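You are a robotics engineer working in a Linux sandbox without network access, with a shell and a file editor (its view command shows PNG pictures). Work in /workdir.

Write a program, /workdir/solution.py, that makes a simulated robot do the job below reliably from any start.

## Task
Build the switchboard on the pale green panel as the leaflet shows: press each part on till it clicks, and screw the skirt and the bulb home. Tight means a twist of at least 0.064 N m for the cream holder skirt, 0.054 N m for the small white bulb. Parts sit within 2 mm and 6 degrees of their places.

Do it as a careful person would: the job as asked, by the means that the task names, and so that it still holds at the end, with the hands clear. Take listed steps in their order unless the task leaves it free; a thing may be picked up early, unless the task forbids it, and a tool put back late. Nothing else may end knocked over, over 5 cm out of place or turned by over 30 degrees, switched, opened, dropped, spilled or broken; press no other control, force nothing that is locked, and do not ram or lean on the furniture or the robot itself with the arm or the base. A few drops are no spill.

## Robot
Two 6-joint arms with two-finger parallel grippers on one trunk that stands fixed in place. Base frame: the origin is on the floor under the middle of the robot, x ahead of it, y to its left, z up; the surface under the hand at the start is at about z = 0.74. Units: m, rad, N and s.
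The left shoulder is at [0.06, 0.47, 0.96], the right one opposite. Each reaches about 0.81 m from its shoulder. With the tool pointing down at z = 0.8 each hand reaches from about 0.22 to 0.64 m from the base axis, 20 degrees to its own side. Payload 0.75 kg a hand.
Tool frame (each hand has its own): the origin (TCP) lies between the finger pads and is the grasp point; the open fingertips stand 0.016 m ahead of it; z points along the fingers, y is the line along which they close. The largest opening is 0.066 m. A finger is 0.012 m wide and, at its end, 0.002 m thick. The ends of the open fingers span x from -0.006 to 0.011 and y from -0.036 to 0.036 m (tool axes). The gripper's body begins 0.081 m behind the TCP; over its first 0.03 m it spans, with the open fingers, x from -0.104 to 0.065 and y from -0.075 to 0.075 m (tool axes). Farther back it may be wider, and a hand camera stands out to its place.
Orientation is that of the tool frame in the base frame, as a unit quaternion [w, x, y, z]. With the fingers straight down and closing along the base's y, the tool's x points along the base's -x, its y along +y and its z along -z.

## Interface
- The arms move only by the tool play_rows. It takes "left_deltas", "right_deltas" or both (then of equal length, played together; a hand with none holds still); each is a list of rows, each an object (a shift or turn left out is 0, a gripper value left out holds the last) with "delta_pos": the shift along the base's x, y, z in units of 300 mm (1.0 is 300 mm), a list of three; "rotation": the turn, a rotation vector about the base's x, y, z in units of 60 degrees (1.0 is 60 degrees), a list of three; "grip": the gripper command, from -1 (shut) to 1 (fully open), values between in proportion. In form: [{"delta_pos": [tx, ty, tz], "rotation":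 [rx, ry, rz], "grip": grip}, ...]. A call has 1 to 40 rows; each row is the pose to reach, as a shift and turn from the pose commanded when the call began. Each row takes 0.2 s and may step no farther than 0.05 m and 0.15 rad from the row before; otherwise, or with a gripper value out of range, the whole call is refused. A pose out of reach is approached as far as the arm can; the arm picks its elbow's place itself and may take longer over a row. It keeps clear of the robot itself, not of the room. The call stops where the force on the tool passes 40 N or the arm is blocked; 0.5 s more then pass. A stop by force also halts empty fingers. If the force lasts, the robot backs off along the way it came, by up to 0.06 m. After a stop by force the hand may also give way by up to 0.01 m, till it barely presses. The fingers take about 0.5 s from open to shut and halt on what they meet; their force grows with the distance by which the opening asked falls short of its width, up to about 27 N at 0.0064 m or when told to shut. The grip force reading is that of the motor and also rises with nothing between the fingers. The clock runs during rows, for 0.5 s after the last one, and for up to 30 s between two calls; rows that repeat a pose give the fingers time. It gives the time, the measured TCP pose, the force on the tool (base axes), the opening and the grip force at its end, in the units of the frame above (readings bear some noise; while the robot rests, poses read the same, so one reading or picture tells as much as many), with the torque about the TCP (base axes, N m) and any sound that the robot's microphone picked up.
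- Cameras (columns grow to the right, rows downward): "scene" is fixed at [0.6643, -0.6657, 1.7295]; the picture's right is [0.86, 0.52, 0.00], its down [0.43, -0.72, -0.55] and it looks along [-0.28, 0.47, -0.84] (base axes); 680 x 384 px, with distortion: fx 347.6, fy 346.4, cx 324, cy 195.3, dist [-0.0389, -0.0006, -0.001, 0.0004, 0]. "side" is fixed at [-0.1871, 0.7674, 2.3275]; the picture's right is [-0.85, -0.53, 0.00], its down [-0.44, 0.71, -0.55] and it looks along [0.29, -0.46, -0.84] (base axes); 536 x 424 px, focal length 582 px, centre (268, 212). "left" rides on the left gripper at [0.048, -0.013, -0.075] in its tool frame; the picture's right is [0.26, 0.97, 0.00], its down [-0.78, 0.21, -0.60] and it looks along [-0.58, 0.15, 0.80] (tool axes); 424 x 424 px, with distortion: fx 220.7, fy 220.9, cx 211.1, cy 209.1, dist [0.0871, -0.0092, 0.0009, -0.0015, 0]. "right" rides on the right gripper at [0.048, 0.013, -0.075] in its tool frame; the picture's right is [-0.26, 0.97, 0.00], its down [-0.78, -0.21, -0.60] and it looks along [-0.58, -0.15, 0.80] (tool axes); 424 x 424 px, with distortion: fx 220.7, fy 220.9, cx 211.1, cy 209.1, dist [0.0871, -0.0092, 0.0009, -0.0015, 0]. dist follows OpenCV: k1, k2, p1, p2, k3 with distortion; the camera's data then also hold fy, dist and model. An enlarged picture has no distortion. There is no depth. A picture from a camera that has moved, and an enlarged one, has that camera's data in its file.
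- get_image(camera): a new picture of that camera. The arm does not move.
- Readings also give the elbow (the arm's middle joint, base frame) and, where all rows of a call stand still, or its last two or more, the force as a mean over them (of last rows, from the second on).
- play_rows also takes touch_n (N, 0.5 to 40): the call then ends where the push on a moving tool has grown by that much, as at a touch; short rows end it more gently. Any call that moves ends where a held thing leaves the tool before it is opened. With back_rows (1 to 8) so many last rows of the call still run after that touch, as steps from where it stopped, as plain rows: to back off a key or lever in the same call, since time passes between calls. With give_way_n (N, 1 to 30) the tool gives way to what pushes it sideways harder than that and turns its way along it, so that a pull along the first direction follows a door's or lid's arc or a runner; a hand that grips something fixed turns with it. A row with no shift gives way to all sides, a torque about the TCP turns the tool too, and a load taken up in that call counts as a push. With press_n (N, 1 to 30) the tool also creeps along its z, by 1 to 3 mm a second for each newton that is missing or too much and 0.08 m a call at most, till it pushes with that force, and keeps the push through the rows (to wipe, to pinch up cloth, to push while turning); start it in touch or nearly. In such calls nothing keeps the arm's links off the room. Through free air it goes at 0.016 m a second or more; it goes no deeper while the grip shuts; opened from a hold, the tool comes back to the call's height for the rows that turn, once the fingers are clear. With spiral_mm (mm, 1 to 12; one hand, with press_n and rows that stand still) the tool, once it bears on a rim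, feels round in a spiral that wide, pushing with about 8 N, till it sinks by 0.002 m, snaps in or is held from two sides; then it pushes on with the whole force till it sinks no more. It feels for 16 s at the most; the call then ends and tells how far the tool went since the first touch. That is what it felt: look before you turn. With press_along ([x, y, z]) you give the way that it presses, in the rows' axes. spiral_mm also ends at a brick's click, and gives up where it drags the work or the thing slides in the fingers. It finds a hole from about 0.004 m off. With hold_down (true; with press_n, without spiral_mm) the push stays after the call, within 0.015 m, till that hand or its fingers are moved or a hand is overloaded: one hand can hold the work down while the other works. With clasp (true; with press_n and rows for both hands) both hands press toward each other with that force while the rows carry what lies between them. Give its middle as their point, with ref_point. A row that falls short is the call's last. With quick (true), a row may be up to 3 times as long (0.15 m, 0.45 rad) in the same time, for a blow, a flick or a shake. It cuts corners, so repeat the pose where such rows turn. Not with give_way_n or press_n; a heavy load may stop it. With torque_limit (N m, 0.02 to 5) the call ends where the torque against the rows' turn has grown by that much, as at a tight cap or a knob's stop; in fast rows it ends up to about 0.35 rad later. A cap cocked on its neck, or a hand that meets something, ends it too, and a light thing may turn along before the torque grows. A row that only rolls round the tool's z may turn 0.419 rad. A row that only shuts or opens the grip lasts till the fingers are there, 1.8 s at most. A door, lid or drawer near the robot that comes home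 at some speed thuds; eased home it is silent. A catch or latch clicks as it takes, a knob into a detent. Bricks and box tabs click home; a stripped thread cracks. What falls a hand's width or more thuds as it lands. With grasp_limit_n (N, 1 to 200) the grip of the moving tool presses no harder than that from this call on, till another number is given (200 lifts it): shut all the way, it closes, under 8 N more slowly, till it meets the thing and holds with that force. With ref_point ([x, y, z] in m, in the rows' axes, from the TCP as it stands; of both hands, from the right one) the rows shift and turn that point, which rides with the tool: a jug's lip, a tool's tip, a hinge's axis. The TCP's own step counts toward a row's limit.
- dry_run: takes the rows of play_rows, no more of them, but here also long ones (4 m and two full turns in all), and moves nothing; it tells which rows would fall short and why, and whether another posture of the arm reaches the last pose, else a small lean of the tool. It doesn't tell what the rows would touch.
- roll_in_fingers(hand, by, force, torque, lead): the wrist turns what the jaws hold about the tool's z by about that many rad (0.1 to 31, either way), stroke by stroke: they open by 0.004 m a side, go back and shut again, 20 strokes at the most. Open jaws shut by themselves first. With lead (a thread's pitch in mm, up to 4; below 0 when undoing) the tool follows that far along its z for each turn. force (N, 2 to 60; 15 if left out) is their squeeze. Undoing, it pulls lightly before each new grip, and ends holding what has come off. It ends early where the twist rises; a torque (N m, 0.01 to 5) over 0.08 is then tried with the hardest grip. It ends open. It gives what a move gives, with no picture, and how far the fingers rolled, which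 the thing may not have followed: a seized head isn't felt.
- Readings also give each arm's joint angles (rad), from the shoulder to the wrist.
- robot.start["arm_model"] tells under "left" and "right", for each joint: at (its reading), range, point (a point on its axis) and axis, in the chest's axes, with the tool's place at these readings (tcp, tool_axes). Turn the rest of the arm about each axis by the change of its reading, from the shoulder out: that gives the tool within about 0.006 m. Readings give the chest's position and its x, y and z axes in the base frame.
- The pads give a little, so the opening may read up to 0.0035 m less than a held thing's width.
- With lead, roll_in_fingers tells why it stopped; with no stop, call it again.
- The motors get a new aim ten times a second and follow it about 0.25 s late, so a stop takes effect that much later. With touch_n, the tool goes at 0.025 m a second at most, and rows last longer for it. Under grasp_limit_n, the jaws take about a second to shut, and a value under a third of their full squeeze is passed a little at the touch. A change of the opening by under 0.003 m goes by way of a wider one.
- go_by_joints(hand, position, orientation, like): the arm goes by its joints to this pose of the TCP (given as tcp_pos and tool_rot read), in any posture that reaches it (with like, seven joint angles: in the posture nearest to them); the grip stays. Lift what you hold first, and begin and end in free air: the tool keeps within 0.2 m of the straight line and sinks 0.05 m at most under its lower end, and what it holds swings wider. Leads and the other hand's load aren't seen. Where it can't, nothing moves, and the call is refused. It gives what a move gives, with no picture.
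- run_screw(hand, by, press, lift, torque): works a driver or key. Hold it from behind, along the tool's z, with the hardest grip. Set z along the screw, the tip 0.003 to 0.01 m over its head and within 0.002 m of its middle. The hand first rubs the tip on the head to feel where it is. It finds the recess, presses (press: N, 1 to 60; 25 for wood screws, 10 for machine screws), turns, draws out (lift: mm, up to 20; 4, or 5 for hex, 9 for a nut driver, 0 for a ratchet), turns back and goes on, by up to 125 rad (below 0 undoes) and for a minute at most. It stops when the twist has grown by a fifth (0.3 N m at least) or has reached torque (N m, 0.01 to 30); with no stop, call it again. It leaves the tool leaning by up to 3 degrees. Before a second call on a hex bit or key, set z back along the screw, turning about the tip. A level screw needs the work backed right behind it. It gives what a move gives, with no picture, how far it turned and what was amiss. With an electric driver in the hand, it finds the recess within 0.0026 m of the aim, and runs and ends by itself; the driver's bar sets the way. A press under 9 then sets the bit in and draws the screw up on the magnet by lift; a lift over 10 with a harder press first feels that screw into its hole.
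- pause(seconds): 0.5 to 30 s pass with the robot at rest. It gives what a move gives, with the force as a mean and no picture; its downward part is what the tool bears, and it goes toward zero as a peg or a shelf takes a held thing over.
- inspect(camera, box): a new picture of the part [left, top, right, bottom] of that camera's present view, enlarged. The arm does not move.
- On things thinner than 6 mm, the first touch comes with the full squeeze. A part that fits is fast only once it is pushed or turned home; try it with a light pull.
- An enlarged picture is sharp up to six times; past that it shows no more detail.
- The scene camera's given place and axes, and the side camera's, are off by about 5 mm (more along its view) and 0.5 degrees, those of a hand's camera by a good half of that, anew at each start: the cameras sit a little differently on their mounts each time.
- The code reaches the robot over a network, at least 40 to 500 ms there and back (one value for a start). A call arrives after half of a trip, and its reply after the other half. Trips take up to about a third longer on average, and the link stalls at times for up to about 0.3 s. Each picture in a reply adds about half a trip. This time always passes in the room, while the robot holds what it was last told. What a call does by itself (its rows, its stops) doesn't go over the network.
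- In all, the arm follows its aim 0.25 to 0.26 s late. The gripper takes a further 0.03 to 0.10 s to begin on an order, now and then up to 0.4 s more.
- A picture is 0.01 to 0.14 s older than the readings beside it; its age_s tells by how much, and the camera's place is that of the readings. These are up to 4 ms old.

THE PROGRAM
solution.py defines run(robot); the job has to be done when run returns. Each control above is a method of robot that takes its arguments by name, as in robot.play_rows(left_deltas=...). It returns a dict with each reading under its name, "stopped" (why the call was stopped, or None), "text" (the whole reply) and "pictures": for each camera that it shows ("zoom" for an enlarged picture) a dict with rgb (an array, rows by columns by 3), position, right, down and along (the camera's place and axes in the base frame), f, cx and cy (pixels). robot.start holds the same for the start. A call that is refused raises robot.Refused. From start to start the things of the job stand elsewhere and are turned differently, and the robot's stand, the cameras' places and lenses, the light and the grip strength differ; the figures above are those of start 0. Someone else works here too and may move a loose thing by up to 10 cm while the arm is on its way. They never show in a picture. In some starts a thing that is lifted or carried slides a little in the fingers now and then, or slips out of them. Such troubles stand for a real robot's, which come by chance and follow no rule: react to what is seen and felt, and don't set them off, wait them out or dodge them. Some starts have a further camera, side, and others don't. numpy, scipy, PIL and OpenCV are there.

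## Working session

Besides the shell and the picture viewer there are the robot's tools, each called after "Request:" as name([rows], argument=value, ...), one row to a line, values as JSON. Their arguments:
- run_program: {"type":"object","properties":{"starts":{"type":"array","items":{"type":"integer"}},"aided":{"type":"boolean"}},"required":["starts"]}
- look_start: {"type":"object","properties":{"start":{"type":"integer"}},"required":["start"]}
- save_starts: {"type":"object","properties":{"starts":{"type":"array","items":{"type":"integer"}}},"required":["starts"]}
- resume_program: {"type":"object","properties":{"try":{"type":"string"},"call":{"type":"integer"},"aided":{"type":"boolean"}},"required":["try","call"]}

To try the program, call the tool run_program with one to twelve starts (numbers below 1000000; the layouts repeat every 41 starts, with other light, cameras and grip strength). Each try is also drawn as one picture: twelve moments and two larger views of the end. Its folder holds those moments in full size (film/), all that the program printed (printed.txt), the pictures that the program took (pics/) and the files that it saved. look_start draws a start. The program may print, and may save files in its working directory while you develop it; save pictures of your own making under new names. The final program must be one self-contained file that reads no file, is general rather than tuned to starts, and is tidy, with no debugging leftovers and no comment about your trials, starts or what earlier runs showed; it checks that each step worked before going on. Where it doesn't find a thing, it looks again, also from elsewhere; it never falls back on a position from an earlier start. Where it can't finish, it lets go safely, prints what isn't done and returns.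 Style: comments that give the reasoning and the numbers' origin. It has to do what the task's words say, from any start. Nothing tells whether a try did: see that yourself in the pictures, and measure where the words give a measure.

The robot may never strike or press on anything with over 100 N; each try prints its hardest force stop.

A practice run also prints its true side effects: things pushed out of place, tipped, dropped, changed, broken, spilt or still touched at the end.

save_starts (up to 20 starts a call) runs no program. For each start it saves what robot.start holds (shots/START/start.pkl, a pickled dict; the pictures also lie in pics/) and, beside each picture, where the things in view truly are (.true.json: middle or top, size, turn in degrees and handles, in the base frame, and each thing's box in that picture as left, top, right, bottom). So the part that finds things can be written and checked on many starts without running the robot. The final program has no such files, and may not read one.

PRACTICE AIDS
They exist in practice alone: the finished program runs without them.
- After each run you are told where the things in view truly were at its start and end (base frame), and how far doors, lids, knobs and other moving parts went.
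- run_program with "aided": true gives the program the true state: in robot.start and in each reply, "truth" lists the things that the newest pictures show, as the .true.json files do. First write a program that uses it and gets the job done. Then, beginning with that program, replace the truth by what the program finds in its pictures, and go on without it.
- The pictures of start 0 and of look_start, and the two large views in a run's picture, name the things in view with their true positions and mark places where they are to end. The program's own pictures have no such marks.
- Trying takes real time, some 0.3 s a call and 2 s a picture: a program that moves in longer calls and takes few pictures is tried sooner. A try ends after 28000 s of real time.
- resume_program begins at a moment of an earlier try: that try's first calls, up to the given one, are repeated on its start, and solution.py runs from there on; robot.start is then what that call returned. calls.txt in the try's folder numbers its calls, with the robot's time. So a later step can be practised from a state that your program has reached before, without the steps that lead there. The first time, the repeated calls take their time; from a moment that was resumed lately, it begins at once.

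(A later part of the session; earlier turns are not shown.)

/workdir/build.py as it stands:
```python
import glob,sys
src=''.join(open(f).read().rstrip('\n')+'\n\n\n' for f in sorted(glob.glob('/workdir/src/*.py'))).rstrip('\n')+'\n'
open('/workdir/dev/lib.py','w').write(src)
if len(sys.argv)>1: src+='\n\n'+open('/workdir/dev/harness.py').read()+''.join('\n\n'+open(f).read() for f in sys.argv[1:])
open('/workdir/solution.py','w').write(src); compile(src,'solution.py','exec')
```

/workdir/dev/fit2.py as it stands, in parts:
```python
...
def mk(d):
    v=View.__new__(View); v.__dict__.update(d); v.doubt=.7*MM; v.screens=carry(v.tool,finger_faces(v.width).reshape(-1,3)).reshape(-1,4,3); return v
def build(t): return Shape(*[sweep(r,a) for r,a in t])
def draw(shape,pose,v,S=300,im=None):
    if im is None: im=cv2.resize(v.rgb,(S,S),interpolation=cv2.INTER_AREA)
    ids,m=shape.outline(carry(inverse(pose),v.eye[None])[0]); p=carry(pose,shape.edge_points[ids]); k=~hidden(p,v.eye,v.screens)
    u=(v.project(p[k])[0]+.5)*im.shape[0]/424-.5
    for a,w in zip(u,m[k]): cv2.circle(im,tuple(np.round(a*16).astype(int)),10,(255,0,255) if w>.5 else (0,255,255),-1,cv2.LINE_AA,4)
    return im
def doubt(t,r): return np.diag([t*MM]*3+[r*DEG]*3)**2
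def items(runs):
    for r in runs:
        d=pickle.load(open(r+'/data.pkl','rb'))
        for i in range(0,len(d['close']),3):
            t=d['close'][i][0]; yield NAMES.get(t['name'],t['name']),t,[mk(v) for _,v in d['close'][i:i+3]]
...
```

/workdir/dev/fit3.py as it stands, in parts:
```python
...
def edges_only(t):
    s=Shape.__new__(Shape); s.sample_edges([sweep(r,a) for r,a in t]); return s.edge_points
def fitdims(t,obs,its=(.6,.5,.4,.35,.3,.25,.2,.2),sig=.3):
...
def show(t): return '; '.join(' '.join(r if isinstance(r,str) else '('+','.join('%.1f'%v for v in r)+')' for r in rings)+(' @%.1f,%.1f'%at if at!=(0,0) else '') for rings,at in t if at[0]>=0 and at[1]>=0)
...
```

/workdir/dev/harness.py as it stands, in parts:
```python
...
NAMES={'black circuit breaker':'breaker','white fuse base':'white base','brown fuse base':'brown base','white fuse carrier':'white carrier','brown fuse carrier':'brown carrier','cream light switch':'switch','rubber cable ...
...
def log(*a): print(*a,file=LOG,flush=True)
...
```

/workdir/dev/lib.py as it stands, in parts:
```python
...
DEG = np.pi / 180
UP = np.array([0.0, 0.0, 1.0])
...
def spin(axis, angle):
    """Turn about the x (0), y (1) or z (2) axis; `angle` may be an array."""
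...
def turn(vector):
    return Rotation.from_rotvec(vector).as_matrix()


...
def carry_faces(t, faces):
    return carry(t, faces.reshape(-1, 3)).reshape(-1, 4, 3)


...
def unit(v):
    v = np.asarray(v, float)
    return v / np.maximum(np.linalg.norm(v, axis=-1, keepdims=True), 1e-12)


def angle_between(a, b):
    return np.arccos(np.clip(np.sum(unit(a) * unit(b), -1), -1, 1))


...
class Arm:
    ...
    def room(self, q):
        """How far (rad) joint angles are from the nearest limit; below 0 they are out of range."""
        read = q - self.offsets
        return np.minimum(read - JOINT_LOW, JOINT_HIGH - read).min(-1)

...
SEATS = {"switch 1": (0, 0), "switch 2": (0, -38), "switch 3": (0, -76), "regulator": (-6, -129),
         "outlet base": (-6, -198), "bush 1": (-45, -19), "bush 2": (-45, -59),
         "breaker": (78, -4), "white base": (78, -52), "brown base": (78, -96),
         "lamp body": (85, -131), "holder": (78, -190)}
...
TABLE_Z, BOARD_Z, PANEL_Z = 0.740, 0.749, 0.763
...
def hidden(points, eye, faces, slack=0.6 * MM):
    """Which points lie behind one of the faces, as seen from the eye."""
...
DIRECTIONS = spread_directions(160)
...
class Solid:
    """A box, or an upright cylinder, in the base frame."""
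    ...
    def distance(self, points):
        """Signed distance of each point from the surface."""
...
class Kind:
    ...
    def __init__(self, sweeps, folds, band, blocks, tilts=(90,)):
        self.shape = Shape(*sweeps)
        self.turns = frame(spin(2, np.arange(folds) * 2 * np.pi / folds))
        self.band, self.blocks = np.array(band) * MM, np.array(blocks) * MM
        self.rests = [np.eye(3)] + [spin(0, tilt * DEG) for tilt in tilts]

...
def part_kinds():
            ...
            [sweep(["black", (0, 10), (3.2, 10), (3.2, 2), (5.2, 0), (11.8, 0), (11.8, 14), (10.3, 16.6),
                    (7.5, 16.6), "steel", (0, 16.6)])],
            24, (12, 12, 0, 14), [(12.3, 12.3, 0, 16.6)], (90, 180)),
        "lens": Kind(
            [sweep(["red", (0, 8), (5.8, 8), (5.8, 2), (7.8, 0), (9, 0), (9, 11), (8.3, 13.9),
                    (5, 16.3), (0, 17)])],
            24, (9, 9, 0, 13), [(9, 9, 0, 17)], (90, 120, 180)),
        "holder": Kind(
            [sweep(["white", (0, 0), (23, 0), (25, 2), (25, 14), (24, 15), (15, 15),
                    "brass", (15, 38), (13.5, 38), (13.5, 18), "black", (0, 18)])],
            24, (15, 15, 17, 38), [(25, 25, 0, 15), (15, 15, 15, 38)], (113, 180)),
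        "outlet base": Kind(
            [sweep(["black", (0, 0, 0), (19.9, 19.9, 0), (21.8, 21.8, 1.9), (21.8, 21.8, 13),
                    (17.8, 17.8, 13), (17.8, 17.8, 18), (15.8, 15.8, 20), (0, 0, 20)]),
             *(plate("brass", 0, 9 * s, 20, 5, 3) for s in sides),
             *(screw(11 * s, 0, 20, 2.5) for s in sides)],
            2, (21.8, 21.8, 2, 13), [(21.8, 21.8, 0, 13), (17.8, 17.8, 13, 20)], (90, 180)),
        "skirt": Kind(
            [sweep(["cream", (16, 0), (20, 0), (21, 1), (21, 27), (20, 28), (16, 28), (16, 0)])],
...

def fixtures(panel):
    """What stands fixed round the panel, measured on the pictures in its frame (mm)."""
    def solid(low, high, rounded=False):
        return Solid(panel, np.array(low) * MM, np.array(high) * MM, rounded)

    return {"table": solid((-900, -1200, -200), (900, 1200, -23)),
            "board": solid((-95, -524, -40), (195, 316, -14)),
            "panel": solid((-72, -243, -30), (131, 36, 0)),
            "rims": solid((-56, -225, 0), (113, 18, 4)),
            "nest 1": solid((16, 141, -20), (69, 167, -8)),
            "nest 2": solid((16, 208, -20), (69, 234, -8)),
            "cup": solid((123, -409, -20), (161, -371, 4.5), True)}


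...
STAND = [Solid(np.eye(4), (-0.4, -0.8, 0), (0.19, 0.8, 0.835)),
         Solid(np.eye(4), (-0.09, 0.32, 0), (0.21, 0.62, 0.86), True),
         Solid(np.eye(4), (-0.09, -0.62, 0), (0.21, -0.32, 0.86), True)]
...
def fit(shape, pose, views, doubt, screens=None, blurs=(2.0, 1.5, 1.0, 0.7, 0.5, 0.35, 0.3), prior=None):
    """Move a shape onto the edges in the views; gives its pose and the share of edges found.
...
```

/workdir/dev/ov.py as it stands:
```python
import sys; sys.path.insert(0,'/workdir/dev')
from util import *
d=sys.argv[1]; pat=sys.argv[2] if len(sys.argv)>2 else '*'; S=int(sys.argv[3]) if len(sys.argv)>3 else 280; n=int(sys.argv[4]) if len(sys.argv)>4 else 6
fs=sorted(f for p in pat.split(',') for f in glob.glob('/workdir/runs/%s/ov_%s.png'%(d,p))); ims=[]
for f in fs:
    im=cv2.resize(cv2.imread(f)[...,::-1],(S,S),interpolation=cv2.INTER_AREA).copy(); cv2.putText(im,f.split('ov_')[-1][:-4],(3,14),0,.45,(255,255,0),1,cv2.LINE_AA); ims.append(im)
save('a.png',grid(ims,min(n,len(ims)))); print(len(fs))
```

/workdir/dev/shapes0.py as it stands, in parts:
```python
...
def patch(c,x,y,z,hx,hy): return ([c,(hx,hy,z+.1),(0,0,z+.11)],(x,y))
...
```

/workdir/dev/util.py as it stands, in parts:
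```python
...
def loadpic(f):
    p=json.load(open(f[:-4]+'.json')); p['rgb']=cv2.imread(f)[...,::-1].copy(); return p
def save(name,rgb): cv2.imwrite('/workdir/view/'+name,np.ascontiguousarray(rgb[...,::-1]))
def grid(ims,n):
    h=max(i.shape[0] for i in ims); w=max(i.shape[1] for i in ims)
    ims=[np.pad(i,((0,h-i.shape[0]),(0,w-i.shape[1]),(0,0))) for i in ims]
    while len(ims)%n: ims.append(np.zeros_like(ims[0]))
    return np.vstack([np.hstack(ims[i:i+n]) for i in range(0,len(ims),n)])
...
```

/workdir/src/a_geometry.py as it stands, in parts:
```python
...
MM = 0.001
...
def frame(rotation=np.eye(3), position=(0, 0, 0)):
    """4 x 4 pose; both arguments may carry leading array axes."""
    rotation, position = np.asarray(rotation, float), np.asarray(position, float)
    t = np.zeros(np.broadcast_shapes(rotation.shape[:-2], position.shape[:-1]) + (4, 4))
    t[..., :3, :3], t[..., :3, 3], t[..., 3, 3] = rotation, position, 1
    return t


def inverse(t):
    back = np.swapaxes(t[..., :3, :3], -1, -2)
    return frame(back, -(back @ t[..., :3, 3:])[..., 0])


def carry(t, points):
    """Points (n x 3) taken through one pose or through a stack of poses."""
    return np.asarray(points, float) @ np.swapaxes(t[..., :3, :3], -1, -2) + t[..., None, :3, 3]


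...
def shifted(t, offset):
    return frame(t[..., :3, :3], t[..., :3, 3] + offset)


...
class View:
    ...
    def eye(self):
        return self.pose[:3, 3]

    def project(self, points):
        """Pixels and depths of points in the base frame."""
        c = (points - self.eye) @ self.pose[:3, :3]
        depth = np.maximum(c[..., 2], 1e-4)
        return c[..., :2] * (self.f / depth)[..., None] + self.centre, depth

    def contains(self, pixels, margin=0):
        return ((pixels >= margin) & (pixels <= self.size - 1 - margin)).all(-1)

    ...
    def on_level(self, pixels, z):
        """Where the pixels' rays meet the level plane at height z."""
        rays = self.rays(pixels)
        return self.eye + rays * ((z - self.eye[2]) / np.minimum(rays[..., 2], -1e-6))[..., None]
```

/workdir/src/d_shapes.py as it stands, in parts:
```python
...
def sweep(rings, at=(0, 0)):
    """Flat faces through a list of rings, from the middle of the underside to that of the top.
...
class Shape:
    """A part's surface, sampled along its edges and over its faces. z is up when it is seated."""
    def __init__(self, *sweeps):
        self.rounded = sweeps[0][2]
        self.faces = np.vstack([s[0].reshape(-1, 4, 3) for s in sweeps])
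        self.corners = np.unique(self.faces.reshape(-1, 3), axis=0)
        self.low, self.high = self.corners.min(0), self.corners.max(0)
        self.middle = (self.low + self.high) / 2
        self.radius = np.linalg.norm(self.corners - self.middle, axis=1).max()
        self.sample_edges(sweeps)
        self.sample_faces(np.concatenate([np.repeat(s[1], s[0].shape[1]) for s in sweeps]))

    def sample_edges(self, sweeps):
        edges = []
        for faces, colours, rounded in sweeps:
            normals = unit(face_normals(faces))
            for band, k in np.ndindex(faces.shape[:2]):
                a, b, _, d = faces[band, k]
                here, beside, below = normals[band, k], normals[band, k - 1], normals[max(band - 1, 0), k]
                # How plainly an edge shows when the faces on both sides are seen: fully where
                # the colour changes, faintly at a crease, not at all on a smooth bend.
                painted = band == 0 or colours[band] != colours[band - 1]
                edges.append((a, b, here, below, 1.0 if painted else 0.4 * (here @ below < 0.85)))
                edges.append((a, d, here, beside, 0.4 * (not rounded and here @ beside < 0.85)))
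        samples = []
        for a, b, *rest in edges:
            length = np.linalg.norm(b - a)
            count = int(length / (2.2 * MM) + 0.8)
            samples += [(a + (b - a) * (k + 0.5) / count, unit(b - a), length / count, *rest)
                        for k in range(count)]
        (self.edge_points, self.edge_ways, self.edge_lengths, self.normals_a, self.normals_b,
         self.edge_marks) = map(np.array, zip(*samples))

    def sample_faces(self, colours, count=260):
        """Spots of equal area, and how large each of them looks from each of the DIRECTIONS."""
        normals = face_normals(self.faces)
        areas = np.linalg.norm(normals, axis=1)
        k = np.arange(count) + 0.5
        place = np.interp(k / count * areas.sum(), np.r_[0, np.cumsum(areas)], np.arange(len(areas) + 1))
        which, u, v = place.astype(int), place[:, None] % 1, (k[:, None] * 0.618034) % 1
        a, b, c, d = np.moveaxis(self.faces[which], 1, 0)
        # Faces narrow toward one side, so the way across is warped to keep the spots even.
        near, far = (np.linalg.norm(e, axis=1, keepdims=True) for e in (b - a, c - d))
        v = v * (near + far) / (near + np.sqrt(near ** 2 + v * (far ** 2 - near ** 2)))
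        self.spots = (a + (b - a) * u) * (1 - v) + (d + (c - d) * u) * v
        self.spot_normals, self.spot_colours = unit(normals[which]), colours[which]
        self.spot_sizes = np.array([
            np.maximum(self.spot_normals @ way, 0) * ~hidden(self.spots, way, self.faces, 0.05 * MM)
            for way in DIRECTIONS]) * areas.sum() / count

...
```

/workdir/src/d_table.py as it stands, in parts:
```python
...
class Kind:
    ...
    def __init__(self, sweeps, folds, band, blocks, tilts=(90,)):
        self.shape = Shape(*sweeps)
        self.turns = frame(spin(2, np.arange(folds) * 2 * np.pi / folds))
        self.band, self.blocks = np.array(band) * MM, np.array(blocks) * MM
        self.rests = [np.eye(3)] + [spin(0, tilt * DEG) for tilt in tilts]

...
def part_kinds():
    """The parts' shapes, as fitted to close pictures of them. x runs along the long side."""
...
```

View /workdir/view/a.png

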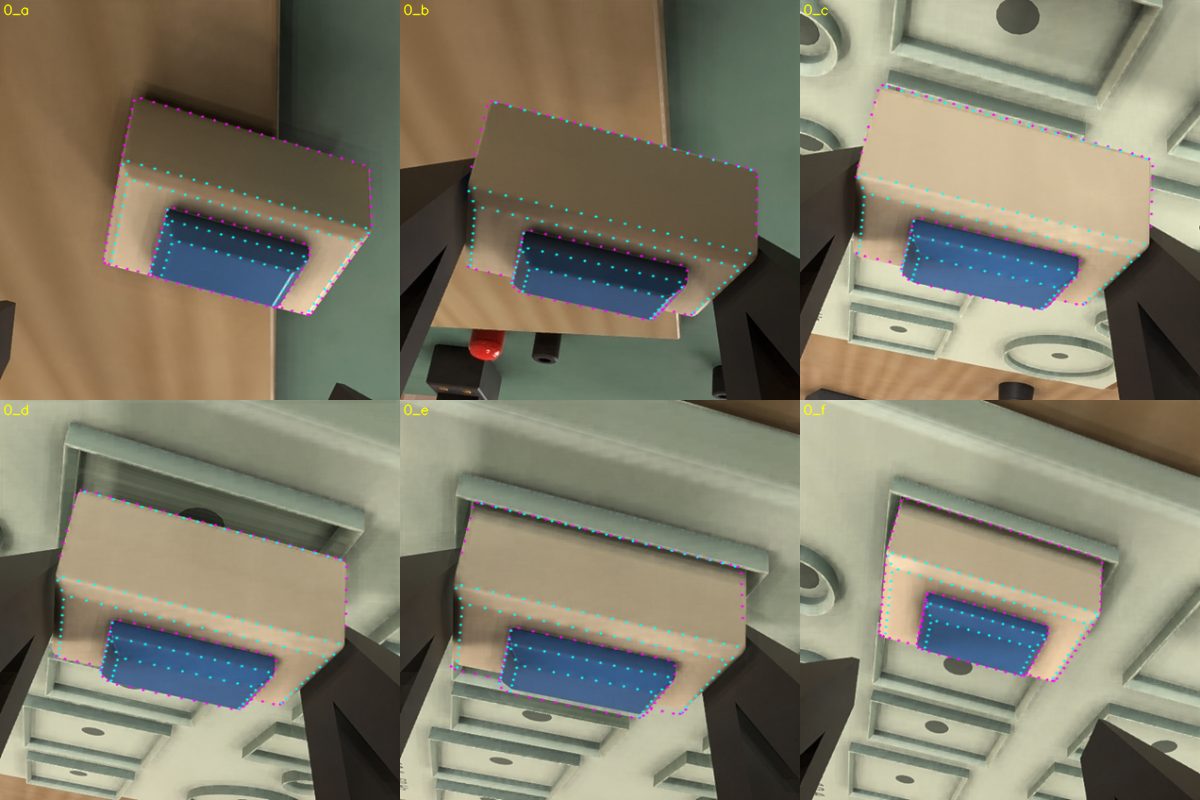

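```bash
cd /workdir
cat > dev/col0.py <<'E'
from fit2 import *
K=part_kinds(); F=pickle.load(open('/workdir/dev/fit2.pkl','rb'))
def lab(c): c=np.log(np.asarray(c,float)+4); return np.stack([c[...,1],c[...,0]-c[...,1],c[...,2]-c[...,1]],-1)
rows={}
for r,FF in (('20',F[:16]),('36',F[16:31])):
    d=pickle.load(open('/workdir/runs/009_start%s/data.pkl'%r,'rb')); P=d['P']
    for i,v in enumerate(d['survey']):
        v=mk(v); px=np.stack(np.meshgrid(np.arange(4,424,6),np.arange(4,424,6)),-1).reshape(-1,2); X=v.on_level(px,BOARD_Z); L=carry(inverse(P),X)*1e3; free=~hidden(X,v.eye,v.screens)
        def inb(x0,x1,y0,y1): return (L[:,0]>x0)&(L[:,0]<x1)&(L[:,1]>y0)&(L[:,1]<y1)
        reg={'panel':inb(-50,110,-220,15),'wood':inb(-88,188,-517,309)&~inb(-80,140,-250,45),'table':inb(-160,340,-690,490)&~inb(-105,205,-534,326)&~inb(220,600,-320,150)}
        bg={k:lab(np.median(v.rgb[px[m&free,1],px[m&free,0]],0)) for k,m in reg.items() if (m&free).sum()>150}
        print(r,i,{k:x for k,x in bg.items()})
        if 'wood' not in bg: continue
        for k in bg: rows.setdefault(k,[]).append(bg[k]-bg['wood'])
        for n,t,vs,p in FF:
            s=K[n].shape; u,dep=v.project(carry(p,s.middle[None]))
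            if not v.contains(u,25)[0] or hidden(carry(p,s.middle[None]),v.eye,v.screens)[0]: continue
            v.doubt=3*MM; p2,sh=fit(s,p,[v],doubt(.1,1))
            if sh<.5: continue
            p2=shifted(p2,v.shift); w=s.spot_sizes[(DIRECTIONS@carry(inverse(p2),v.eye[None])[0]).argmax()]; pts=carry(p2,s.spots); nz=(s.spot_normals@p2[:3,:3].T)[:,2]
            u=v.project(pts)[0]; ok=(w>w.max()*.3)&v.contains(u,1)&~hidden(pts,v.eye,v.screens)
            for j in np.flatnonzero(ok): rows.setdefault((n,s.spot_colours[j],'up' if nz[j]>.6 else 'side'),[]).append(lab(v.rgb[int(round(u[j,1])),int(round(u[j,0]))])-bg['wood'])
for k in sorted(rows,key=str):
    a=np.array(rows[k])
    if len(a)>8: print(k,len(a),*[np.percentile(a[:,c],[10,50,90]) for c in range(3)])
E
cd dev && python3 col0.py | sed 's/array//g; s/np.str_//g' | awk 'NR%3==1 || NR>40'
```

```text
20 0 {'table': ([ 4.37, -0.23, -0.15])}
20 3 {'panel': ([ 5.27, -0.06, -0.08]), 'wood': ([ 4.73,  0.18, -0.3 ]), 'table': ([ 4.34, -0.23, -0.15])}
20 6 {'panel': ([ 5.15, -0.07, -0.08]), 'wood': ([ 4.77,  0.16, -0.29]), 'table': ([ 4.55, -0.24, -0.14])}
20 9 {'wood': ([ 4.72,  0.18, -0.28]), 'table': ([ 4.43, -0.23, -0.14])}
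20 12 {'wood': ([ 4.8 ,  0.1 , -0.23]), 'table': ([ 4.8 , -0.31, -0.1 ])}
20 15 {'panel': ([ 5.27, -0.13, -0.05]), 'wood': ([ 4.92,  0.12, -0.26]), 'table': ([ 4.8 , -0.27, -0.11])}
20 18 {'wood': ([ 4.85,  0.11, -0.25]), 'table': ([ 4.65, -0.27, -0.11])}
36 1 {'wood': ([ 4.71,  0.04, -0.2 ]), 'table': ([ 4.5 , -0.37, -0.05])}
36 4 {'wood': ([ 4.67,  0.03, -0.2 ]), 'table': ([ 4.38, -0.39, -0.05])}
36 7 {'wood': ([ 4.66,  0.03, -0.16]), 'table': ([ 4.38, -0.37, -0.04])}
36 10 {'wood': ([ 4.9 ,  0.12, -0.26]), 'table': ([ 4.52, -0.25, -0.12])}
36 13 {'panel': ([ 5.16, -0.1 , -0.07]), 'wood': ([ 4.68,  0.15, -0.28]), 'table': ([ 4.48, -0.26, -0.12])}
36 16 {'wood': ([ 4.86,  0.12, -0.24]), 'table': ([ 4.65, -0.27, -0.11])}
36 19 {'table': ([ 4.74, -0.25, -0.12])}
('breaker', ('black'), 'side') 131 [-1.31 -1.   -0.83] [-0.36 -0.24 -0.02] [0.05 0.22 0.3 ]
('breaker', ('black'), 'up') 179 [-1.27 -0.92 -0.6 ] [-0.18 -0.11 -0.03] [0.14 0.27 0.3 ]
('breaker', ('red'), 'side') 15 [-1.83 -0.94 -0.56] [0.57 0.82 1.2 ] [0.07 0.16 0.22]
('breaker', ('red'), 'up') 10 [-0.8  -0.63 -0.5 ] [0.74 0.88 0.96] [0.12 0.16 0.18]
('brown base', ('brown'), 'side') 186 [-1.64 -1.06 -0.68] [0.1  0.28 0.41] [-0.32 -0.15 -0.01]
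('brown base', ('brown'), 'up') 173 [-1.51 -0.71 -0.37] [0.09 0.25 0.37] [-0.24 -0.04  0.07]
('brown carrier', ('brown'), 'side') 262 [-1.23 -0.93 -0.65] [0.04 0.2  0.3 ] [-0.17 -0.09  0.01]
('brown carrier', ('brown'), 'up') 412 [-0.72 -0.55  0.15] [-0.07  0.26  0.29] [-0.07 -0.03  0.25]
('bush', ('black'), 'side') 352 [-2.59 -1.48 -1.08] [-0.39 -0.17 -0.03] [0.1  0.26 0.35]
('bush', ('black'), 'up') 265 [-1.23 -0.83 -0.63] [-0.26 -0.12 -0.04] [0.11 0.26 0.3 ]
('cover', ('black'), 'up') 19 [-1.01 -0.8   0.16] [-0.19 -0.15 -0.13] [0.22 0.25 0.28]
('cover', ('white'), 'side') 71 [-0.65  0.21  0.42] [-0.21 -0.17 -0.1 ] [0.2  0.26 0.29]
('cover', ('white'), 'up') 464 [0.34 0.47 0.57] [-0.15 -0.14 -0.13] [0.21 0.25 0.26]
('knob', ('black'), 'side') 166 [-1.76 -1.32 -0.95] [-0.43 -0.31 -0.2 ] [0.17 0.28 0.31]
('knob', ('black'), 'up') 54 [-1.29 -1.05 -0.58] [-0.2  -0.13 -0.09] [0.24 0.28 0.3 ]
('knob', ('steel'), 'up') 63 [-0.01  0.06  0.19] [-0.17 -0.14 -0.12] [0.25 0.27 0.29]
('lamp body', ('black'), 'side') 78 [-1.52 -1.25 -0.87] [-0.16 -0.05  0.01] [-0.04  0.1   0.26]
('lamp body', ('black'), 'up') 51 [-1.3  -1.06 -0.69] [-0.16 -0.1  -0.01] [0.12 0.23 0.26]
('lamp body', ('steel'), 'side') 15 [-0.72 -0.55 -0.49] [-0.09 -0.07 -0.05] [0.1  0.13 0.19]
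('lamp body', ('steel'), 'up') 57 [-0.51 -0.11  0.26] [-0.14 -0.08 -0.02] [0.13 0.21 0.26]
('lens', ('red'), 'side') 180 [-1.97 -1.39 -0.88] [0.17 0.78 1.13] [-0.05  0.08  0.15]
('lens', ('red'), 'up') 195 [-1.2  -0.97 -0.41] [0.42 1.12 1.27] [0.06 0.12 0.21]
('outlet base', ('black'), 'side') 51 [-1.17 -0.78 -0.54] [-0.18 -0.09 -0.01] [0.03 0.23 0.31]
('outlet base', ('black'), 'up') 132 [-0.81 -0.46 -0.29] [-0.18 -0.13 -0.07] [0.18 0.28 0.31]
('outlet base', ('brass'), 'up') 12 [0.04 0.27 0.59] [-0.06  0.01  0.07] [-0.4  -0.21  0.04]
('regulator', ('grey'), 'side') 155 [-0.68 -0.43 -0.17] [-0.29 -0.2  -0.08] [0.15 0.23 0.27]
('regulator', ('grey'), 'up') 359 [0.08 0.28 0.42] [-0.18 -0.16 -0.11] [0.22 0.27 0.3 ]
('switch', ('blue'), 'up') 136 [-0.33 -0.04  0.1 ] [-0.68 -0.56 -0.29] [0.53 0.65 0.69]
('switch', ('cream'), 'side') 58 [-0.42 -0.26 -0.07] [-0.17 -0.14 -0.06] [0.07 0.1  0.11]
('switch', ('cream'), 'up') 243 [0.24 0.44 0.6 ] [-0.13 -0.1  -0.07] [0.13 0.15 0.19]
('white base', ('white'), 'side') 91 [-0.24  0.01  0.37] [-0.24 -0.14 -0.09] [0.12 0.19 0.22]
('white base', ('white'), 'up') 212 [-0.24  0.33  0.66] [-0.15 -0.12 -0.1 ] [0.19 0.21 0.23]
('white carrier', ('white'), 'up') 113 [0.09 0.52 0.59] [-0.14 -0.13 -0.11] [0.19 0.22 0.23]
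panel 14 [0.34 0.39 0.5 ] [-0.25 -0.24 -0.23] [0.19 0.2  0.21]
table 35 [-0.34 -0.21 -0.09] [-0.42 -0.4  -0.37] [0.13 0.15 0.16]
wood 36 [0. 0. 0.] [0. 0. 0.] [0. 0. 0.]
```

```bash
cd /workdir && python3 - <<'E'
s=open('src/d_shapes.py').read()
s=s.replace('''        self.sample_edges(sweeps)
        self.sample_faces(np.concatenate([np.repeat(s[1], s[0].shape[1]) for s in sweeps]))
''','''        self.sweeps = sweeps
        self.sample_edges()
''').replace('''    def sample_edges(self, sweeps):
        edges = []
        for faces, colours, rounded in sweeps:''','''    def sample_edges(self):
        edges = []
        for faces, colours, rounded in self.sweeps:''').replace('''def sample_faces(self, colours, count=260):
        """Spots of equal area, and how large each of them looks from each of the DIRECTIONS."""
''','''def sample_faces(self, count=220):
        """Spots of equal area, and how large each of them looks from each of the DIRECTIONS."""
        colours = np.concatenate([np.repeat(s[1], s[0].shape[1]) for s in self.sweeps])
''')
open('src/d_shapes.py','w').write(s)
s=open('src/d_table.py').read()
s=s.replace('''        self.shape = Shape(*sweeps)
''','''        self.shape = Shape(*sweeps)
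        self.shape.sample_faces()
''')
open('src/d_table.py','w').write(s)
s=open('dev/fit3.py').read()
s=s.replace("s=Shape.__new__(Shape); s.sample_edges([sweep(r,a) for r,a in t]); return s.edge_points","return build(t).edge_points")
open('dev/fit3.py','w').write(s)
E
cat > dev/fit5.py <<'E'
from fit3 import *
P,V=pickle.load(open('/workdir/runs/012_start0/cal.pkl','rb')); V=[mk(v) for v in V]
for v in V: v.doubt=.4*MM
ims=[]
for name,h in (('outlet base',(22,22)),('switch 2',(22,12)),('breaker',(30,16)),('holder',(25,)),('bush 1',(7,)),('lamp body',(9,))):
    h=np.array(h,float); t=[(['green',(*h+3,0),(*h+3,4),(*h+2,4),(*h+.2,2),(*h+.2,0)],(0,0))]
    p=P@frame(position=np.r_[SEATS[name],0]*MM); vs=[v for v in V if v.contains(v.project(p[:3,3])[0],20)]; obs=[[vs,p]]
    t,sh=fitdims(t,obs,its=(.6,.5,.4,.3,.3,.3),sig=.7); print(name,sh,show(t),carry(inverse(p),obs[0][1][None,:3,3])*1e3)
# straighten the close picture of the rim
pic=loadpic(sorted(glob.glob('/workdir/runs/012_start0/pics/*zoom.png'))[-3]); save('a.png',cv2.resize(pic['rgb'],None,fx=2,fy=2,interpolation=cv2.INTER_CUBIC))
d=pickle.load(open('/workdir/runs/009_start20/data.pkl','rb'))
def lab(c): c=np.log(np.asarray(c,float)+4); return np.stack([c[...,1],c[...,0]-c[...,1],c[...,2]-c[...,1]],-1)
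for v in d['survey']:
    v=mk(v)
    for pts in ([(42,153+11,-8),(42,153-11,-8),(42+24,153,-8),(42,153+30,-14)],[(142+16,-390,4),(142-16,-390,4),(142,-390+16,4),(142,-390+35,-14)],[(-67,25,-4),(-67,20,-4),(-60,33,-4),(-80,55,-14)]):
        X=carry(d['P'],np.array(pts)*MM); u=v.project(X)[0]
        if v.contains(u,3).all() and not hidden(X,v.eye,v.screens).any(): c=lab(v.rgb[u[:,1].round().astype(int),u[:,0].round().astype(int)]); print(pts[0],np.median(c[:3],0)-c[3])
E
python3 build.py; cd dev; python3 fit5.py
```

```text
outlet base [0.58] green (25.1,25.0,0.0) (25.1,25.0,4.2) (25.0,25.1,4.2) (22.6,22.6,1.1) (22.6,22.6,0.0) [[ 1.2  -0.52  0.39]]
switch 2 [0.62] green (23.9,14.3,0.0) (23.9,14.3,4.2) (23.9,14.3,4.2) (22.3,12.5,-0.0) (22.3,12.5,0.0) [[-0.06 -0.9  -1.55]]
breaker [0.68] green (31.5,18.3,0.0) (31.5,18.3,4.3) (31.6,18.3,4.3) (29.6,17.4,2.4) (29.6,17.4,0.0) [[-0.46 -0.3  -1.09]]
holder [0.74] green (28.4,0.0) (28.4,4.3) (28.4,4.3) (27.3,1.9) (27.3,0.0) [[-0.41  0.77 -1.17]]
bush 1 [0.56] green (9.3,0.0) (9.3,4.3) (9.2,4.3) (8.0,1.7) (8.0,0.0) [[ 0.33 -0.64 -0.94]]
lamp body [0.64] green (10.5,0.0) (10.5,3.8) (10.4,3.8) (9.4,2.0) (9.4,0.0) [[-0.49  0.75 -0.93]]
(158, -390, 4) [-0.13  0.09 -0.05]
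(-67, 25, -4) [-0.32  0.1  -0.04]
(158, -390, 4) [-0.06  0.09 -0.02]
(42, 164, -8) [-0.23  0.11 -0.05]
(42, 164, -8) [-0.23  0.13 -0.07]
(-67, 25, -4) [-0.35  0.1  -0.08]
(42, 164, -8) [-0.26  0.04 -0.02]
```

```bash
cd /workdir && python3 - <<'E'
s=open('src/e_room.py').read()
a=s.index('def fixtures')
s=s[:a]+'''# What stands fixed round the panel: corners in its frame (mm), from pictures laid on that frame.
FIXTURES = {"table": ((-900, -1200, -200), (900, 1200, -23)),
            "board": ((-95, -524, -40), (195, 316, -14)),
            "corner blocks": ((-72, -243, -30), (131, 36, -1)),
            "panel": ((-62, -233, -30), (121, 26, 0)),
            "rims": ((-55, -223, 0), (111, 15, 4.2)),
            "nest 1": ((16, 141, -20), (69, 167, -8)),
            "nest 2": ((16, 208, -20), (69, 234, -8)),
            "cup": ((123, -409, -20), (161, -371, 4.5))}
TABLE_CORNERS = np.array([(-172, -700), (420, 495)]) * MM
# The robot's stand and the arms' feet, grown by the room that the robot itself keeps from them.
STAND = [Solid(np.eye(4), (-0.4, -0.8, 0), (0.19, 0.8, 0.835)),
         Solid(np.eye(4), (-0.09, 0.32, 0), (0.21, 0.62, 0.86), True),
         Solid(np.eye(4), (-0.09, -0.62, 0), (0.21, -0.32, 0.86), True)]
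# The leaflet is an A3 sheet that leans back by 30 degrees behind the board, turned a little.
LEAFLET = Shape(sweep(["white", (0, 0, 0), (0.6, 210, 0), (0.6, 210, 297), (0, 0, 297)]))


def leaflet_pose(panel, yaw=0.0, ahead=254 * MM):
    return panel @ frame(spin(2, yaw) @ spin(1, 30 * DEG), (ahead, -0.087, -0.019))


class Thing:
    """A part that has been seen."""

    def __init__(self, name, kind, pose, quality=1.0):
        self.name, self.kind, self.pose, self.quality = name, kind, pose, quality
        self.seated = False

    @property
    def middle(self):
        return carry(self.pose, self.kind.shape.middle[None])[0]

    @property
    def corners(self):
        return carry(self.pose, self.kind.shape.corners)


class Room:
    """All that is known to stand on the table."""

    def __init__(self, panel):
        self.panel, self.things = panel, []
        # Until it has been measured, the leaflet is taken to stand 30 mm nearer than usual.
        self.leaflet = leaflet_pose(panel, ahead=224 * MM)

    def fixtures(self):
        return {name: Solid(self.panel, np.array(low) * MM, np.array(high) * MM, name == "cup")
                for name, (low, high) in FIXTURES.items()}

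    def solids(self, arm, without=None):
        """What this arm has to keep clear of, the other arm's parking place included."""
        ys = sorted(-arm.side * np.array([0.4, 0.8]))
        return (list(self.fixtures().values()) + STAND
                + [Solid(np.eye(4), (-0.1, ys[0], 0.93), (0.44, ys[1], 1.5)),
                   Solid(self.leaflet, (-0.001, -0.212, -0.01), (0.1, 0.212, 0.3))]
                + [s for t in self.things if t is not without for s in t.kind.solids(t.pose)])

    def floor(self, points):
        """The height of what bears a part above each of the points."""
        local = (points - self.panel[:3, 3]) @ self.panel[:3, :3] / MM
        heights = np.full(points.shape[:-1], -np.inf)
        for name, (low, high) in FIXTURES.items():
            over = ((local[..., :2] > low[:2]) & (local[..., :2] < high[:2])).all(-1)
            if name in ("table", "board", "panel"):
                heights = np.where(over, np.maximum(heights, high[2]), heights)
        return self.panel[2, 3] + heights * MM

    def screens(self, without=None):
        """The faces of the leaflet and of the seated parts, which hide what is behind them."""
        return np.vstack([carry_faces(self.leaflet, LEAFLET.faces)]
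                         + [carry_faces(t.pose, t.kind.shape.faces) for t in self.things
                            if t.seated and t is not without])
'''
open('src/e_room.py','w').write(s)
s=open('src/d_table.py').read()
s=s.replace('(0, 0), (23, 0), (25, 2), (25, 14), (24, 15), (15, 15)','(0, 0), (24, 0), (26, 2), (26, 14), (25, 15), (15, 15)').replace('(25, 25, 0, 15)','(26, 26, 0, 15)')
s=s.replace('''        self.turns =''','''        self.colour = sweeps[0][1][1]
        self.turns =''')
open('src/d_table.py','w').write(s)
E
cat > src/f_find.py <<'E'
# ---------------------------------------------------------------------------------------------
# Finding parts by their colours
# ---------------------------------------------------------------------------------------------

# Colours as (log green, log red/green, log blue/green), counted from those of the board's wood,
# which takes out exposure and colour cast. Each has its middle on faces that look up, and its
# spread: to the dark side (shade), to the bright side, and in hue.
GROUNDS = {"board": ((0, 0, 0), (0.55, 0.2, 0.05)), "table": ((-0.21, -0.4, 0.15), (0.55, 0.25, 0.06)),
           "panel": ((0.39, -0.24, 0.2), (0.5, 0.12, 0.04)), "cup": ((-0.25, 0.1, -0.05), (0.6, 0.15, 0.05))}
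PAINTS = {"black": ((-0.9, -0.14, 0.25), (1.2, 0.3, 0.1)), "white": ((0.45, -0.13, 0.22), (0.5, 0.3, 0.06)),
          "grey": ((0.25, -0.16, 0.26), (0.5, 0.25, 0.06)), "cream": ((0.44, -0.1, 0.14), (0.45, 0.3, 0.05)),
          "brown": ((-0.6, 0.27, -0.05), (0.7, 0.3, 0.08)), "red": ((-0.9, 1.05, 0.12), (0.9, 0.5, 0.3)),
          "blue": ((-0.05, -0.58, 0.65), (0.6, 0.3, 0.15)), "steel": ((-0.05, -0.12, 0.22), (0.5, 0.5, 0.08)),
          "brass": ((0.2, 0.12, -0.45), (0.7, 0.4, 0.2))}
# Paints that make up one blob, and the main colours of the parts that such a blob may be.
FAMILIES = ((("black", "steel"), ("black",)), (("brown",), ("brown",)), (("red",), ("red",)),
            (("white", "grey", "cream", "blue", "brass"), ("white", "grey", "cream", "steel")))


def likeness(colours, middle, spread):
    off = colours - np.array(middle, np.float32)
    light = off[..., 0] / np.where(off[..., 0] < 0, spread[0], spread[1])
    return np.exp(-0.5 * (light ** 2 + (off[..., 1] ** 2 + off[..., 2] ** 2) / spread[2] ** 2))


def paint_odds(view, room):
    """For each paint a half-size map: 1 where a pixel has it, -1 where not, 0 where unknown."""
    logs = np.log(cv2.resize(view.rgb.astype(np.float32), None, fx=0.5, fy=0.5,
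                             interpolation=cv2.INTER_AREA) + 4)
    colours = np.dstack([logs[..., 1], logs[..., 0] - logs[..., 1], logs[..., 2] - logs[..., 1]])
    pixels = np.moveaxis(np.indices(logs.shape[:2])[::-1], 0, -1).reshape(-1, 2) * 2 + 0.5
    ground = view.on_level(pixels, BOARD_Z)
    local = carry(inverse(room.panel), ground)[:, :2]
    known = ((local > TABLE_CORNERS[0]) & (local < TABLE_CORNERS[1])).all(1)
    known &= ~hidden(ground, view.eye, np.vstack([view.screens, room.screens()]))
    known, near, expected = known.reshape(logs.shape[:2]), {}, np.zeros_like(colours)
    fixtures = room.fixtures()
    for name in ("table", "board", "panel"):
        flat = np.c_[ground[:, :2], np.full(len(ground), fixtures[name].pose[2, 3])]
        beyond = fixtures[name].distance(flat).reshape(known.shape)
        expected[beyond < 0], near[name] = GROUNDS[name][0], beyond < 25 * MM
    near["cup"] = near["board"]
    # The light's own colour is what most of the ground agrees on; it may drift over the picture.
    surplus = colours - expected
    cast = np.median(surplus[known], 0) if known.any() else np.zeros(3, np.float32)
    for reach in (80, 80, 30):
        weight = (likeness(surplus - cast, (0, 0, 0), (0.25, 0.25, 0.06)) * known).astype(np.float32)
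        total = cv2.blur(np.dstack([surplus * weight[..., None], weight]), (2 * reach + 1,) * 2)
        cast = (total[..., :3] + 0.02 * cast) / (total[..., 3:] + 0.02)
    colours -= cast
    bare = np.max([likeness(colours, *GROUNDS[name]) * near[name] for name in GROUNDS], 0) + 0.04
    odds = [0.6 * likeness(colours, *PAINTS[name]) for name in PAINTS]
    return np.array([(paint - bare) / (paint + bare) * known for paint in odds], np.float32)


def paint_gain(shape, poses, views):
    """For each pose, the area (a view) in which the pictures have the shape's paints, less the rest."""
    paints = np.array([list(PAINTS).index(colour) for colour in shape.spot_colours])
    # Sides take on the colour of the ground, so they count half.
    trust = 0.75 + 0.25 * np.clip(2 * poses[:, 2, :3] @ shape.spot_normals.T - 1, -1, 1)
    points, gain = carry(poses, shape.spots), 0.0
    for view in views:
        toward = ((view.eye - poses[:, :3, 3])[:, None] @ poses[:, :3, :3])[:, 0]
        sizes = shape.spot_sizes[(toward @ DIRECTIONS.T).argmax(1)]
        pixels = view.project(points)[0]
        column, row = np.moveaxis((np.clip(pixels, 0, view.size - 1) / 2).astype(int), -1, 0)
        gain = gain + (sizes * trust * view.odds[paints, row, column] * view.contains(pixels)).sum(1)
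    return gain / len(views)


def resting(shape, rotations, places, room):
    """Poses with the shape's middle over the places (x, y) and its lowest point on the floor."""
    heights = (shape.corners - shape.middle) @ rotations[:, 2].T
    middles = np.c_[places, np.zeros(len(places))]
    middles[:, 2] = room.floor(middles) - heights.min(0)
    return frame(rotations, middles - rotations @ shape.middle)


def paint_search(kind, rest, spots, views, room, rng):
    """The best pose by paint for one way of lying, with the middle near one of the spots (x, y)."""
    count = 80 if kind.shape.rounded and rest[2, 2] ** 2 > 0.9 else 260
    # A guess is x, y, yaw, and two small tilts.
    guesses = np.c_[spots[rng.integers(len(spots), size=count)], rng.uniform(-np.pi, np.pi, count),
                    np.zeros((count, 2))]
    for spread in (1, 0.6, 0.35, 0):
        rotations = spin(2, guesses[:, 2]) @ spin(0, guesses[:, 3]) @ spin(1, guesses[:, 4]) @ rest
        poses = resting(kind.shape, rotations, guesses[:, :2], room)
        gains = paint_gain(kind.shape, poses, views) * (1 - 0.3 * (guesses[:, 3:] ** 2).sum(1))
        best = np.argsort(-gains)[:5]
        jitter = rng.normal(size=(60, 5)) * [3 * MM, 3 * MM, 0.2, 0.15, 0.15] * spread
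        guesses = np.vstack([guesses[best], np.repeat(guesses[best], 12, 0) + jitter])
    return gains[best[0]], poses[best[0]]


def lying_doubt(shift, rise, tilt, yaw):
    return np.diag([shift * MM, shift * MM, rise * MM, tilt * DEG, tilt * DEG, yaw * DEG]) ** 2


def refine(kind, pose, views, room, blurs=(2.5, 2, 1.5, 1.2, 1, 0.7, 0.5, 0.4)):
    """Fit a loose part to the edges: flat on its floor, unless a tilted pose fits plainly better."""
    shape, screens = kind.shape, [np.vstack([v.screens, room.screens()]) for v in views]
    free, free_share = fit(shape, pose, views, lying_doubt(5, 4, 14, 15), screens, blurs)
    up = free[2, :3]
    turned = (np.array(kind.rests)[:, None] @ kind.turns[:, :3, :3])[:, :, 2].reshape(-1, 3)
    level = turned[(turned @ up).argmax()]
    if shape.rounded:
        level = np.r_[unit(up[:2]) * np.linalg.norm(level[:2]), level[2]]
    righting = unit(np.cross(level, up)) * angle_between(level, up)
    middle = carry(free, shape.middle[None])[:, :2]
    flat = resting(shape, (free[:3, :3] @ turn(righting))[None], middle, room)[0]
    flat, flat_share = fit(shape, flat, views, lying_doubt(5, 1.2, 0.5, 15), screens, blurs[2:])
    return (free, free_share) if free_share > flat_share + 0.04 else (flat, flat_share)


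def views_on(point, views, most=3):
    """Those of the views that show the point, the most central first."""
    showing = [(np.abs(v.project(point)[0] - v.size / 2).max(), k) for k, v in enumerate(views)
               if v.contains(v.project(point)[0], 4) and not hidden(point[None], v.eye, v.screens)[0]]
    return [views[k] for _, k in sorted(showing)[:most]]


def identify(spots, area, names, views, room, kinds, rng):
    """The thing that best explains a blob whose pixels lie over the spots, or None."""
    tries = []
    for name in names:
        kind = kinds[name]
        if 0.25 * area < kind.shape.spot_sizes.sum(1).max() < 9 * area:
            tries += [(*paint_search(kind, rest, spots, views, room, rng), name) for rest in kind.rests]
    tries.sort(key=lambda entry: -entry[0])
    best, best_score = None, 0
    for gain, pose, name in tries[:7]:
        if gain <= max(0.6 * tries[0][0], 0):
            break
        shape = kinds[name].shape
        pose, share = refine(kinds[name], pose, views, room)
        gain = paint_gain(shape, pose[None], views)[0]
        # Most parts stand upright, which decides between poses that look alike.
        score = gain * share ** 1.5 * (1 + 0.06 * pose[2, 2])
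        if score > best_score:
            purity = gain / shape.spot_sizes.sum(1).mean()
            best, best_score = Thing(name, kinds[name], pose, share * min(purity / 0.4, 1)), score
    return best


def blobs(view, paints):
    """Pixels (of the full picture) of each patch that has one of the paints."""
    odds = view.odds[[list(PAINTS).index(paint) for paint in paints]].max(0)
    mask = (cv2.GaussianBlur(odds, (0, 0), 1.2) > 0.25).astype(np.uint8)
    for contour in cv2.findContours(mask, cv2.RETR_EXTERNAL, cv2.CHAIN_APPROX_SIMPLE)[0]:
        filled = cv2.drawContours(np.zeros_like(mask), [contour], 0, 1, -1)
        yield np.argwhere(filled)[:, ::-1] * 2 + 0.5


def find_things(views, room, kinds, rng, near=None, within=np.inf):
    """The loose parts that the views show, optionally only those within some distance of a point."""
    patches, found = [], []
    for view in views:
        view.odds = paint_odds(view, room)
        for paints, colours in FAMILIES:
            names = [name for name, kind in kinds.items() if kind.colour in colours]
            patches += [(view, pixels, names) for pixels in blobs(view, paints)]
    # A second round takes up what is left of blobs in which two parts touch.
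    for view, pixels, names in sorted(patches, key=lambda patch: -len(patch[1])) * 2:
        whole = len(pixels)
        for thing in found:
            hull = cv2.convexHull(view.project(thing.corners)[0].astype(np.float32))
            cover = cv2.fillConvexPoly(np.zeros(view.size[::-1], np.uint8), hull.astype(np.int32), 1)
            cover = cv2.dilate(cover, np.ones((7, 7), np.uint8))
            pixels = pixels[cover[pixels[:, 1].astype(int), pixels[:, 0].astype(int)] == 0]
        points = view.on_level(pixels, BOARD_Z + 12 * MM)
        if near is not None:
            points = points[np.linalg.norm((points - near)[:, :2], axis=1) < within]
        if len(points) < max(8, 0.15 * whole):
            continue
        middle = points.mean(0)
        area = len(points) * (2 * np.linalg.norm(middle - view.eye) / view.f) ** 2
        # The smallest part, a bush, shows 150 square mm.
        if area < 60 * MM ** 2:
            continue
        chosen = [view] + [v for v in views_on(middle, views) if v is not view][:2]
        spots = middle + (points - middle) * rng.uniform(0, 1, (len(points), 1))
        spots = spots[:, :2] + rng.normal(size=(len(spots), 2)) * 3 * MM
        thing = identify(spots, area, names, chosen, room, kinds, rng)
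        if thing and thing.quality > 0.3 and not any(overlap(thing, other) for other in found):
            found.append(thing)
    return found


def overlap(a, b):
    """Whether two things claim the same room."""
    return any(solid.distance(carry(one.pose, one.kind.shape.spots)).min() < -3 * MM
               or solid.distance(one.middle) < 0
               for one, other in ((a, b), (b, a)) for solid in other.kind.solids(other.pose))


def find_leaflet(views, panel):
    """The leaflet's pose from its edges, or None."""
    fits = [fit(LEAFLET, leaflet_pose(panel, yaw * DEG), views, lying_doubt(15, 2, 1.5, 5),
                blurs=(10, 8, 6, 6, 4, 3, 2, 1, 0.7)) for yaw in (-9, -4.5, 0, 4.5, 9)]
    pose, share = max(fits, key=lambda entry: entry[1])
    return pose if share > 0.55 else None
E
cat > dev/det0.py <<'E'
from fit2 import *
import lib
K=part_kinds(); rng=np.random.default_rng(0)
def check(found,truth,out=print):
    used=set(); off=[]
    for t in truth:
        n=NAMES[t['name']]; d=[np.linalg.norm(f.middle-t['centre']) for f in found]; k=int(np.argmin(d)); f=found[k]; tilt=angle_between(f.pose[:3,2],UP)/DEG
        if d[k]>.02: out('  MISSED',n,t['centre'],t['tilt']); continue
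        used.add(k); dt=abs(tilt-t['tilt'])
        if n=='bush': dt=min(dt,abs(180-tilt-t['tilt']))
        if f.name!=n or dt>7 or f.quality<.5 or d[k]>.009: out('  ',n,t['tilt'],'->',f.name,'%.0f q%.2f'%(tilt,f.quality),(f.middle-t['centre'])*1e3)
    out('   others:',[(f.name,'%.0f q%.2f'%(angle_between(f.pose[:3,2],UP)/DEG,f.quality),tuple(f.middle.round(3).tolist())) for k,f in enumerate(found) if k not in used])
if __name__=='__main__':
  for r in sys.argv[1:]:
    d=pickle.load(open('/workdir/runs/%s/data.pkl'%r,'rb')); room=Room(d['P']); V=[mk(v) for v in d['survey']]
    for v in V: v.doubt=1.2*MM
    t0=time.time(); room.leaflet=find_leaflet(V,room.panel); t1=time.time(); found=find_things(V,room,K,rng); print(r,'time',t1-t0,time.time()-t1); check(found,d['truth'])
    ims=[]
    for v in V:
        im=v.rgb.copy()
        for f in found:
            if v.contains(v.project(f.middle)[0],-30): draw(f.kind.shape,f.pose,v,im=im)
        o=v.odds; m=np.dstack([np.maximum(o[4],o[5]),o[[1,2,3,6,8]].max(0),o[0]]).clip(0,1)*255; m[o[0]==0]=60
        ims+=[cv2.resize(im,(212,212),interpolation=cv2.INTER_AREA),m.astype(np.uint8)]
    save('a.png',grid(ims,8))
E
python3 build.py; cd dev; python3 det0.py 009_start20 009_start36
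```

```text
009_start20 time 1.0329923629760742 32.217148542404175
   brown base 0 -> brown base 0 q0.35 [ 2.4  -0.9   1.25]
  MISSED switch [0.285, -0.16, 0.752] 90
   lamp body 90 -> lamp body 90 q0.44 [ 3.14 -0.61 -0.29]
   others: [('holder', '2 q0.49', (0.69, -0.463, 0.768)), ('bulb', '0 q0.61', (0.511, -0.457, 0.789)), ('skirt', '1 q0.44', (0.391, -0.561, 0.764)), ('white base', '157 q0.33', (0.727, 0.046, 0.754))]
009_start36 time 0.8934295177459717 27.834110260009766
   white carrier 180 -> white carrier 11 q0.57 [-2.35 -2.85 -3.54]
  MISSED brown base [0.295, 0.547, 0.749] 0
  MISSED brown carrier [0.625, 0.415, 0.751] 64
   lamp body 0 -> lamp body 0 q0.40 [-0.82 -3.11  0.9 ]
   regulator 0 -> regulator 0 q0.70 [-8.94 -3.01  0.08]
   outlet base 14 -> outlet base 13 q0.74 [-8.97 -2.2  -1.09]
   others: [('bulb', '4 q0.42', (0.599, 0.044, 0.789)), ('holder', '0 q0.45', (0.481, -0.174, 0.771)), ('skirt', '1 q0.32', (0.473, -0.281, 0.762)), ('white base', '110 q0.43', (0.706, -0.114, 0.755))]
```

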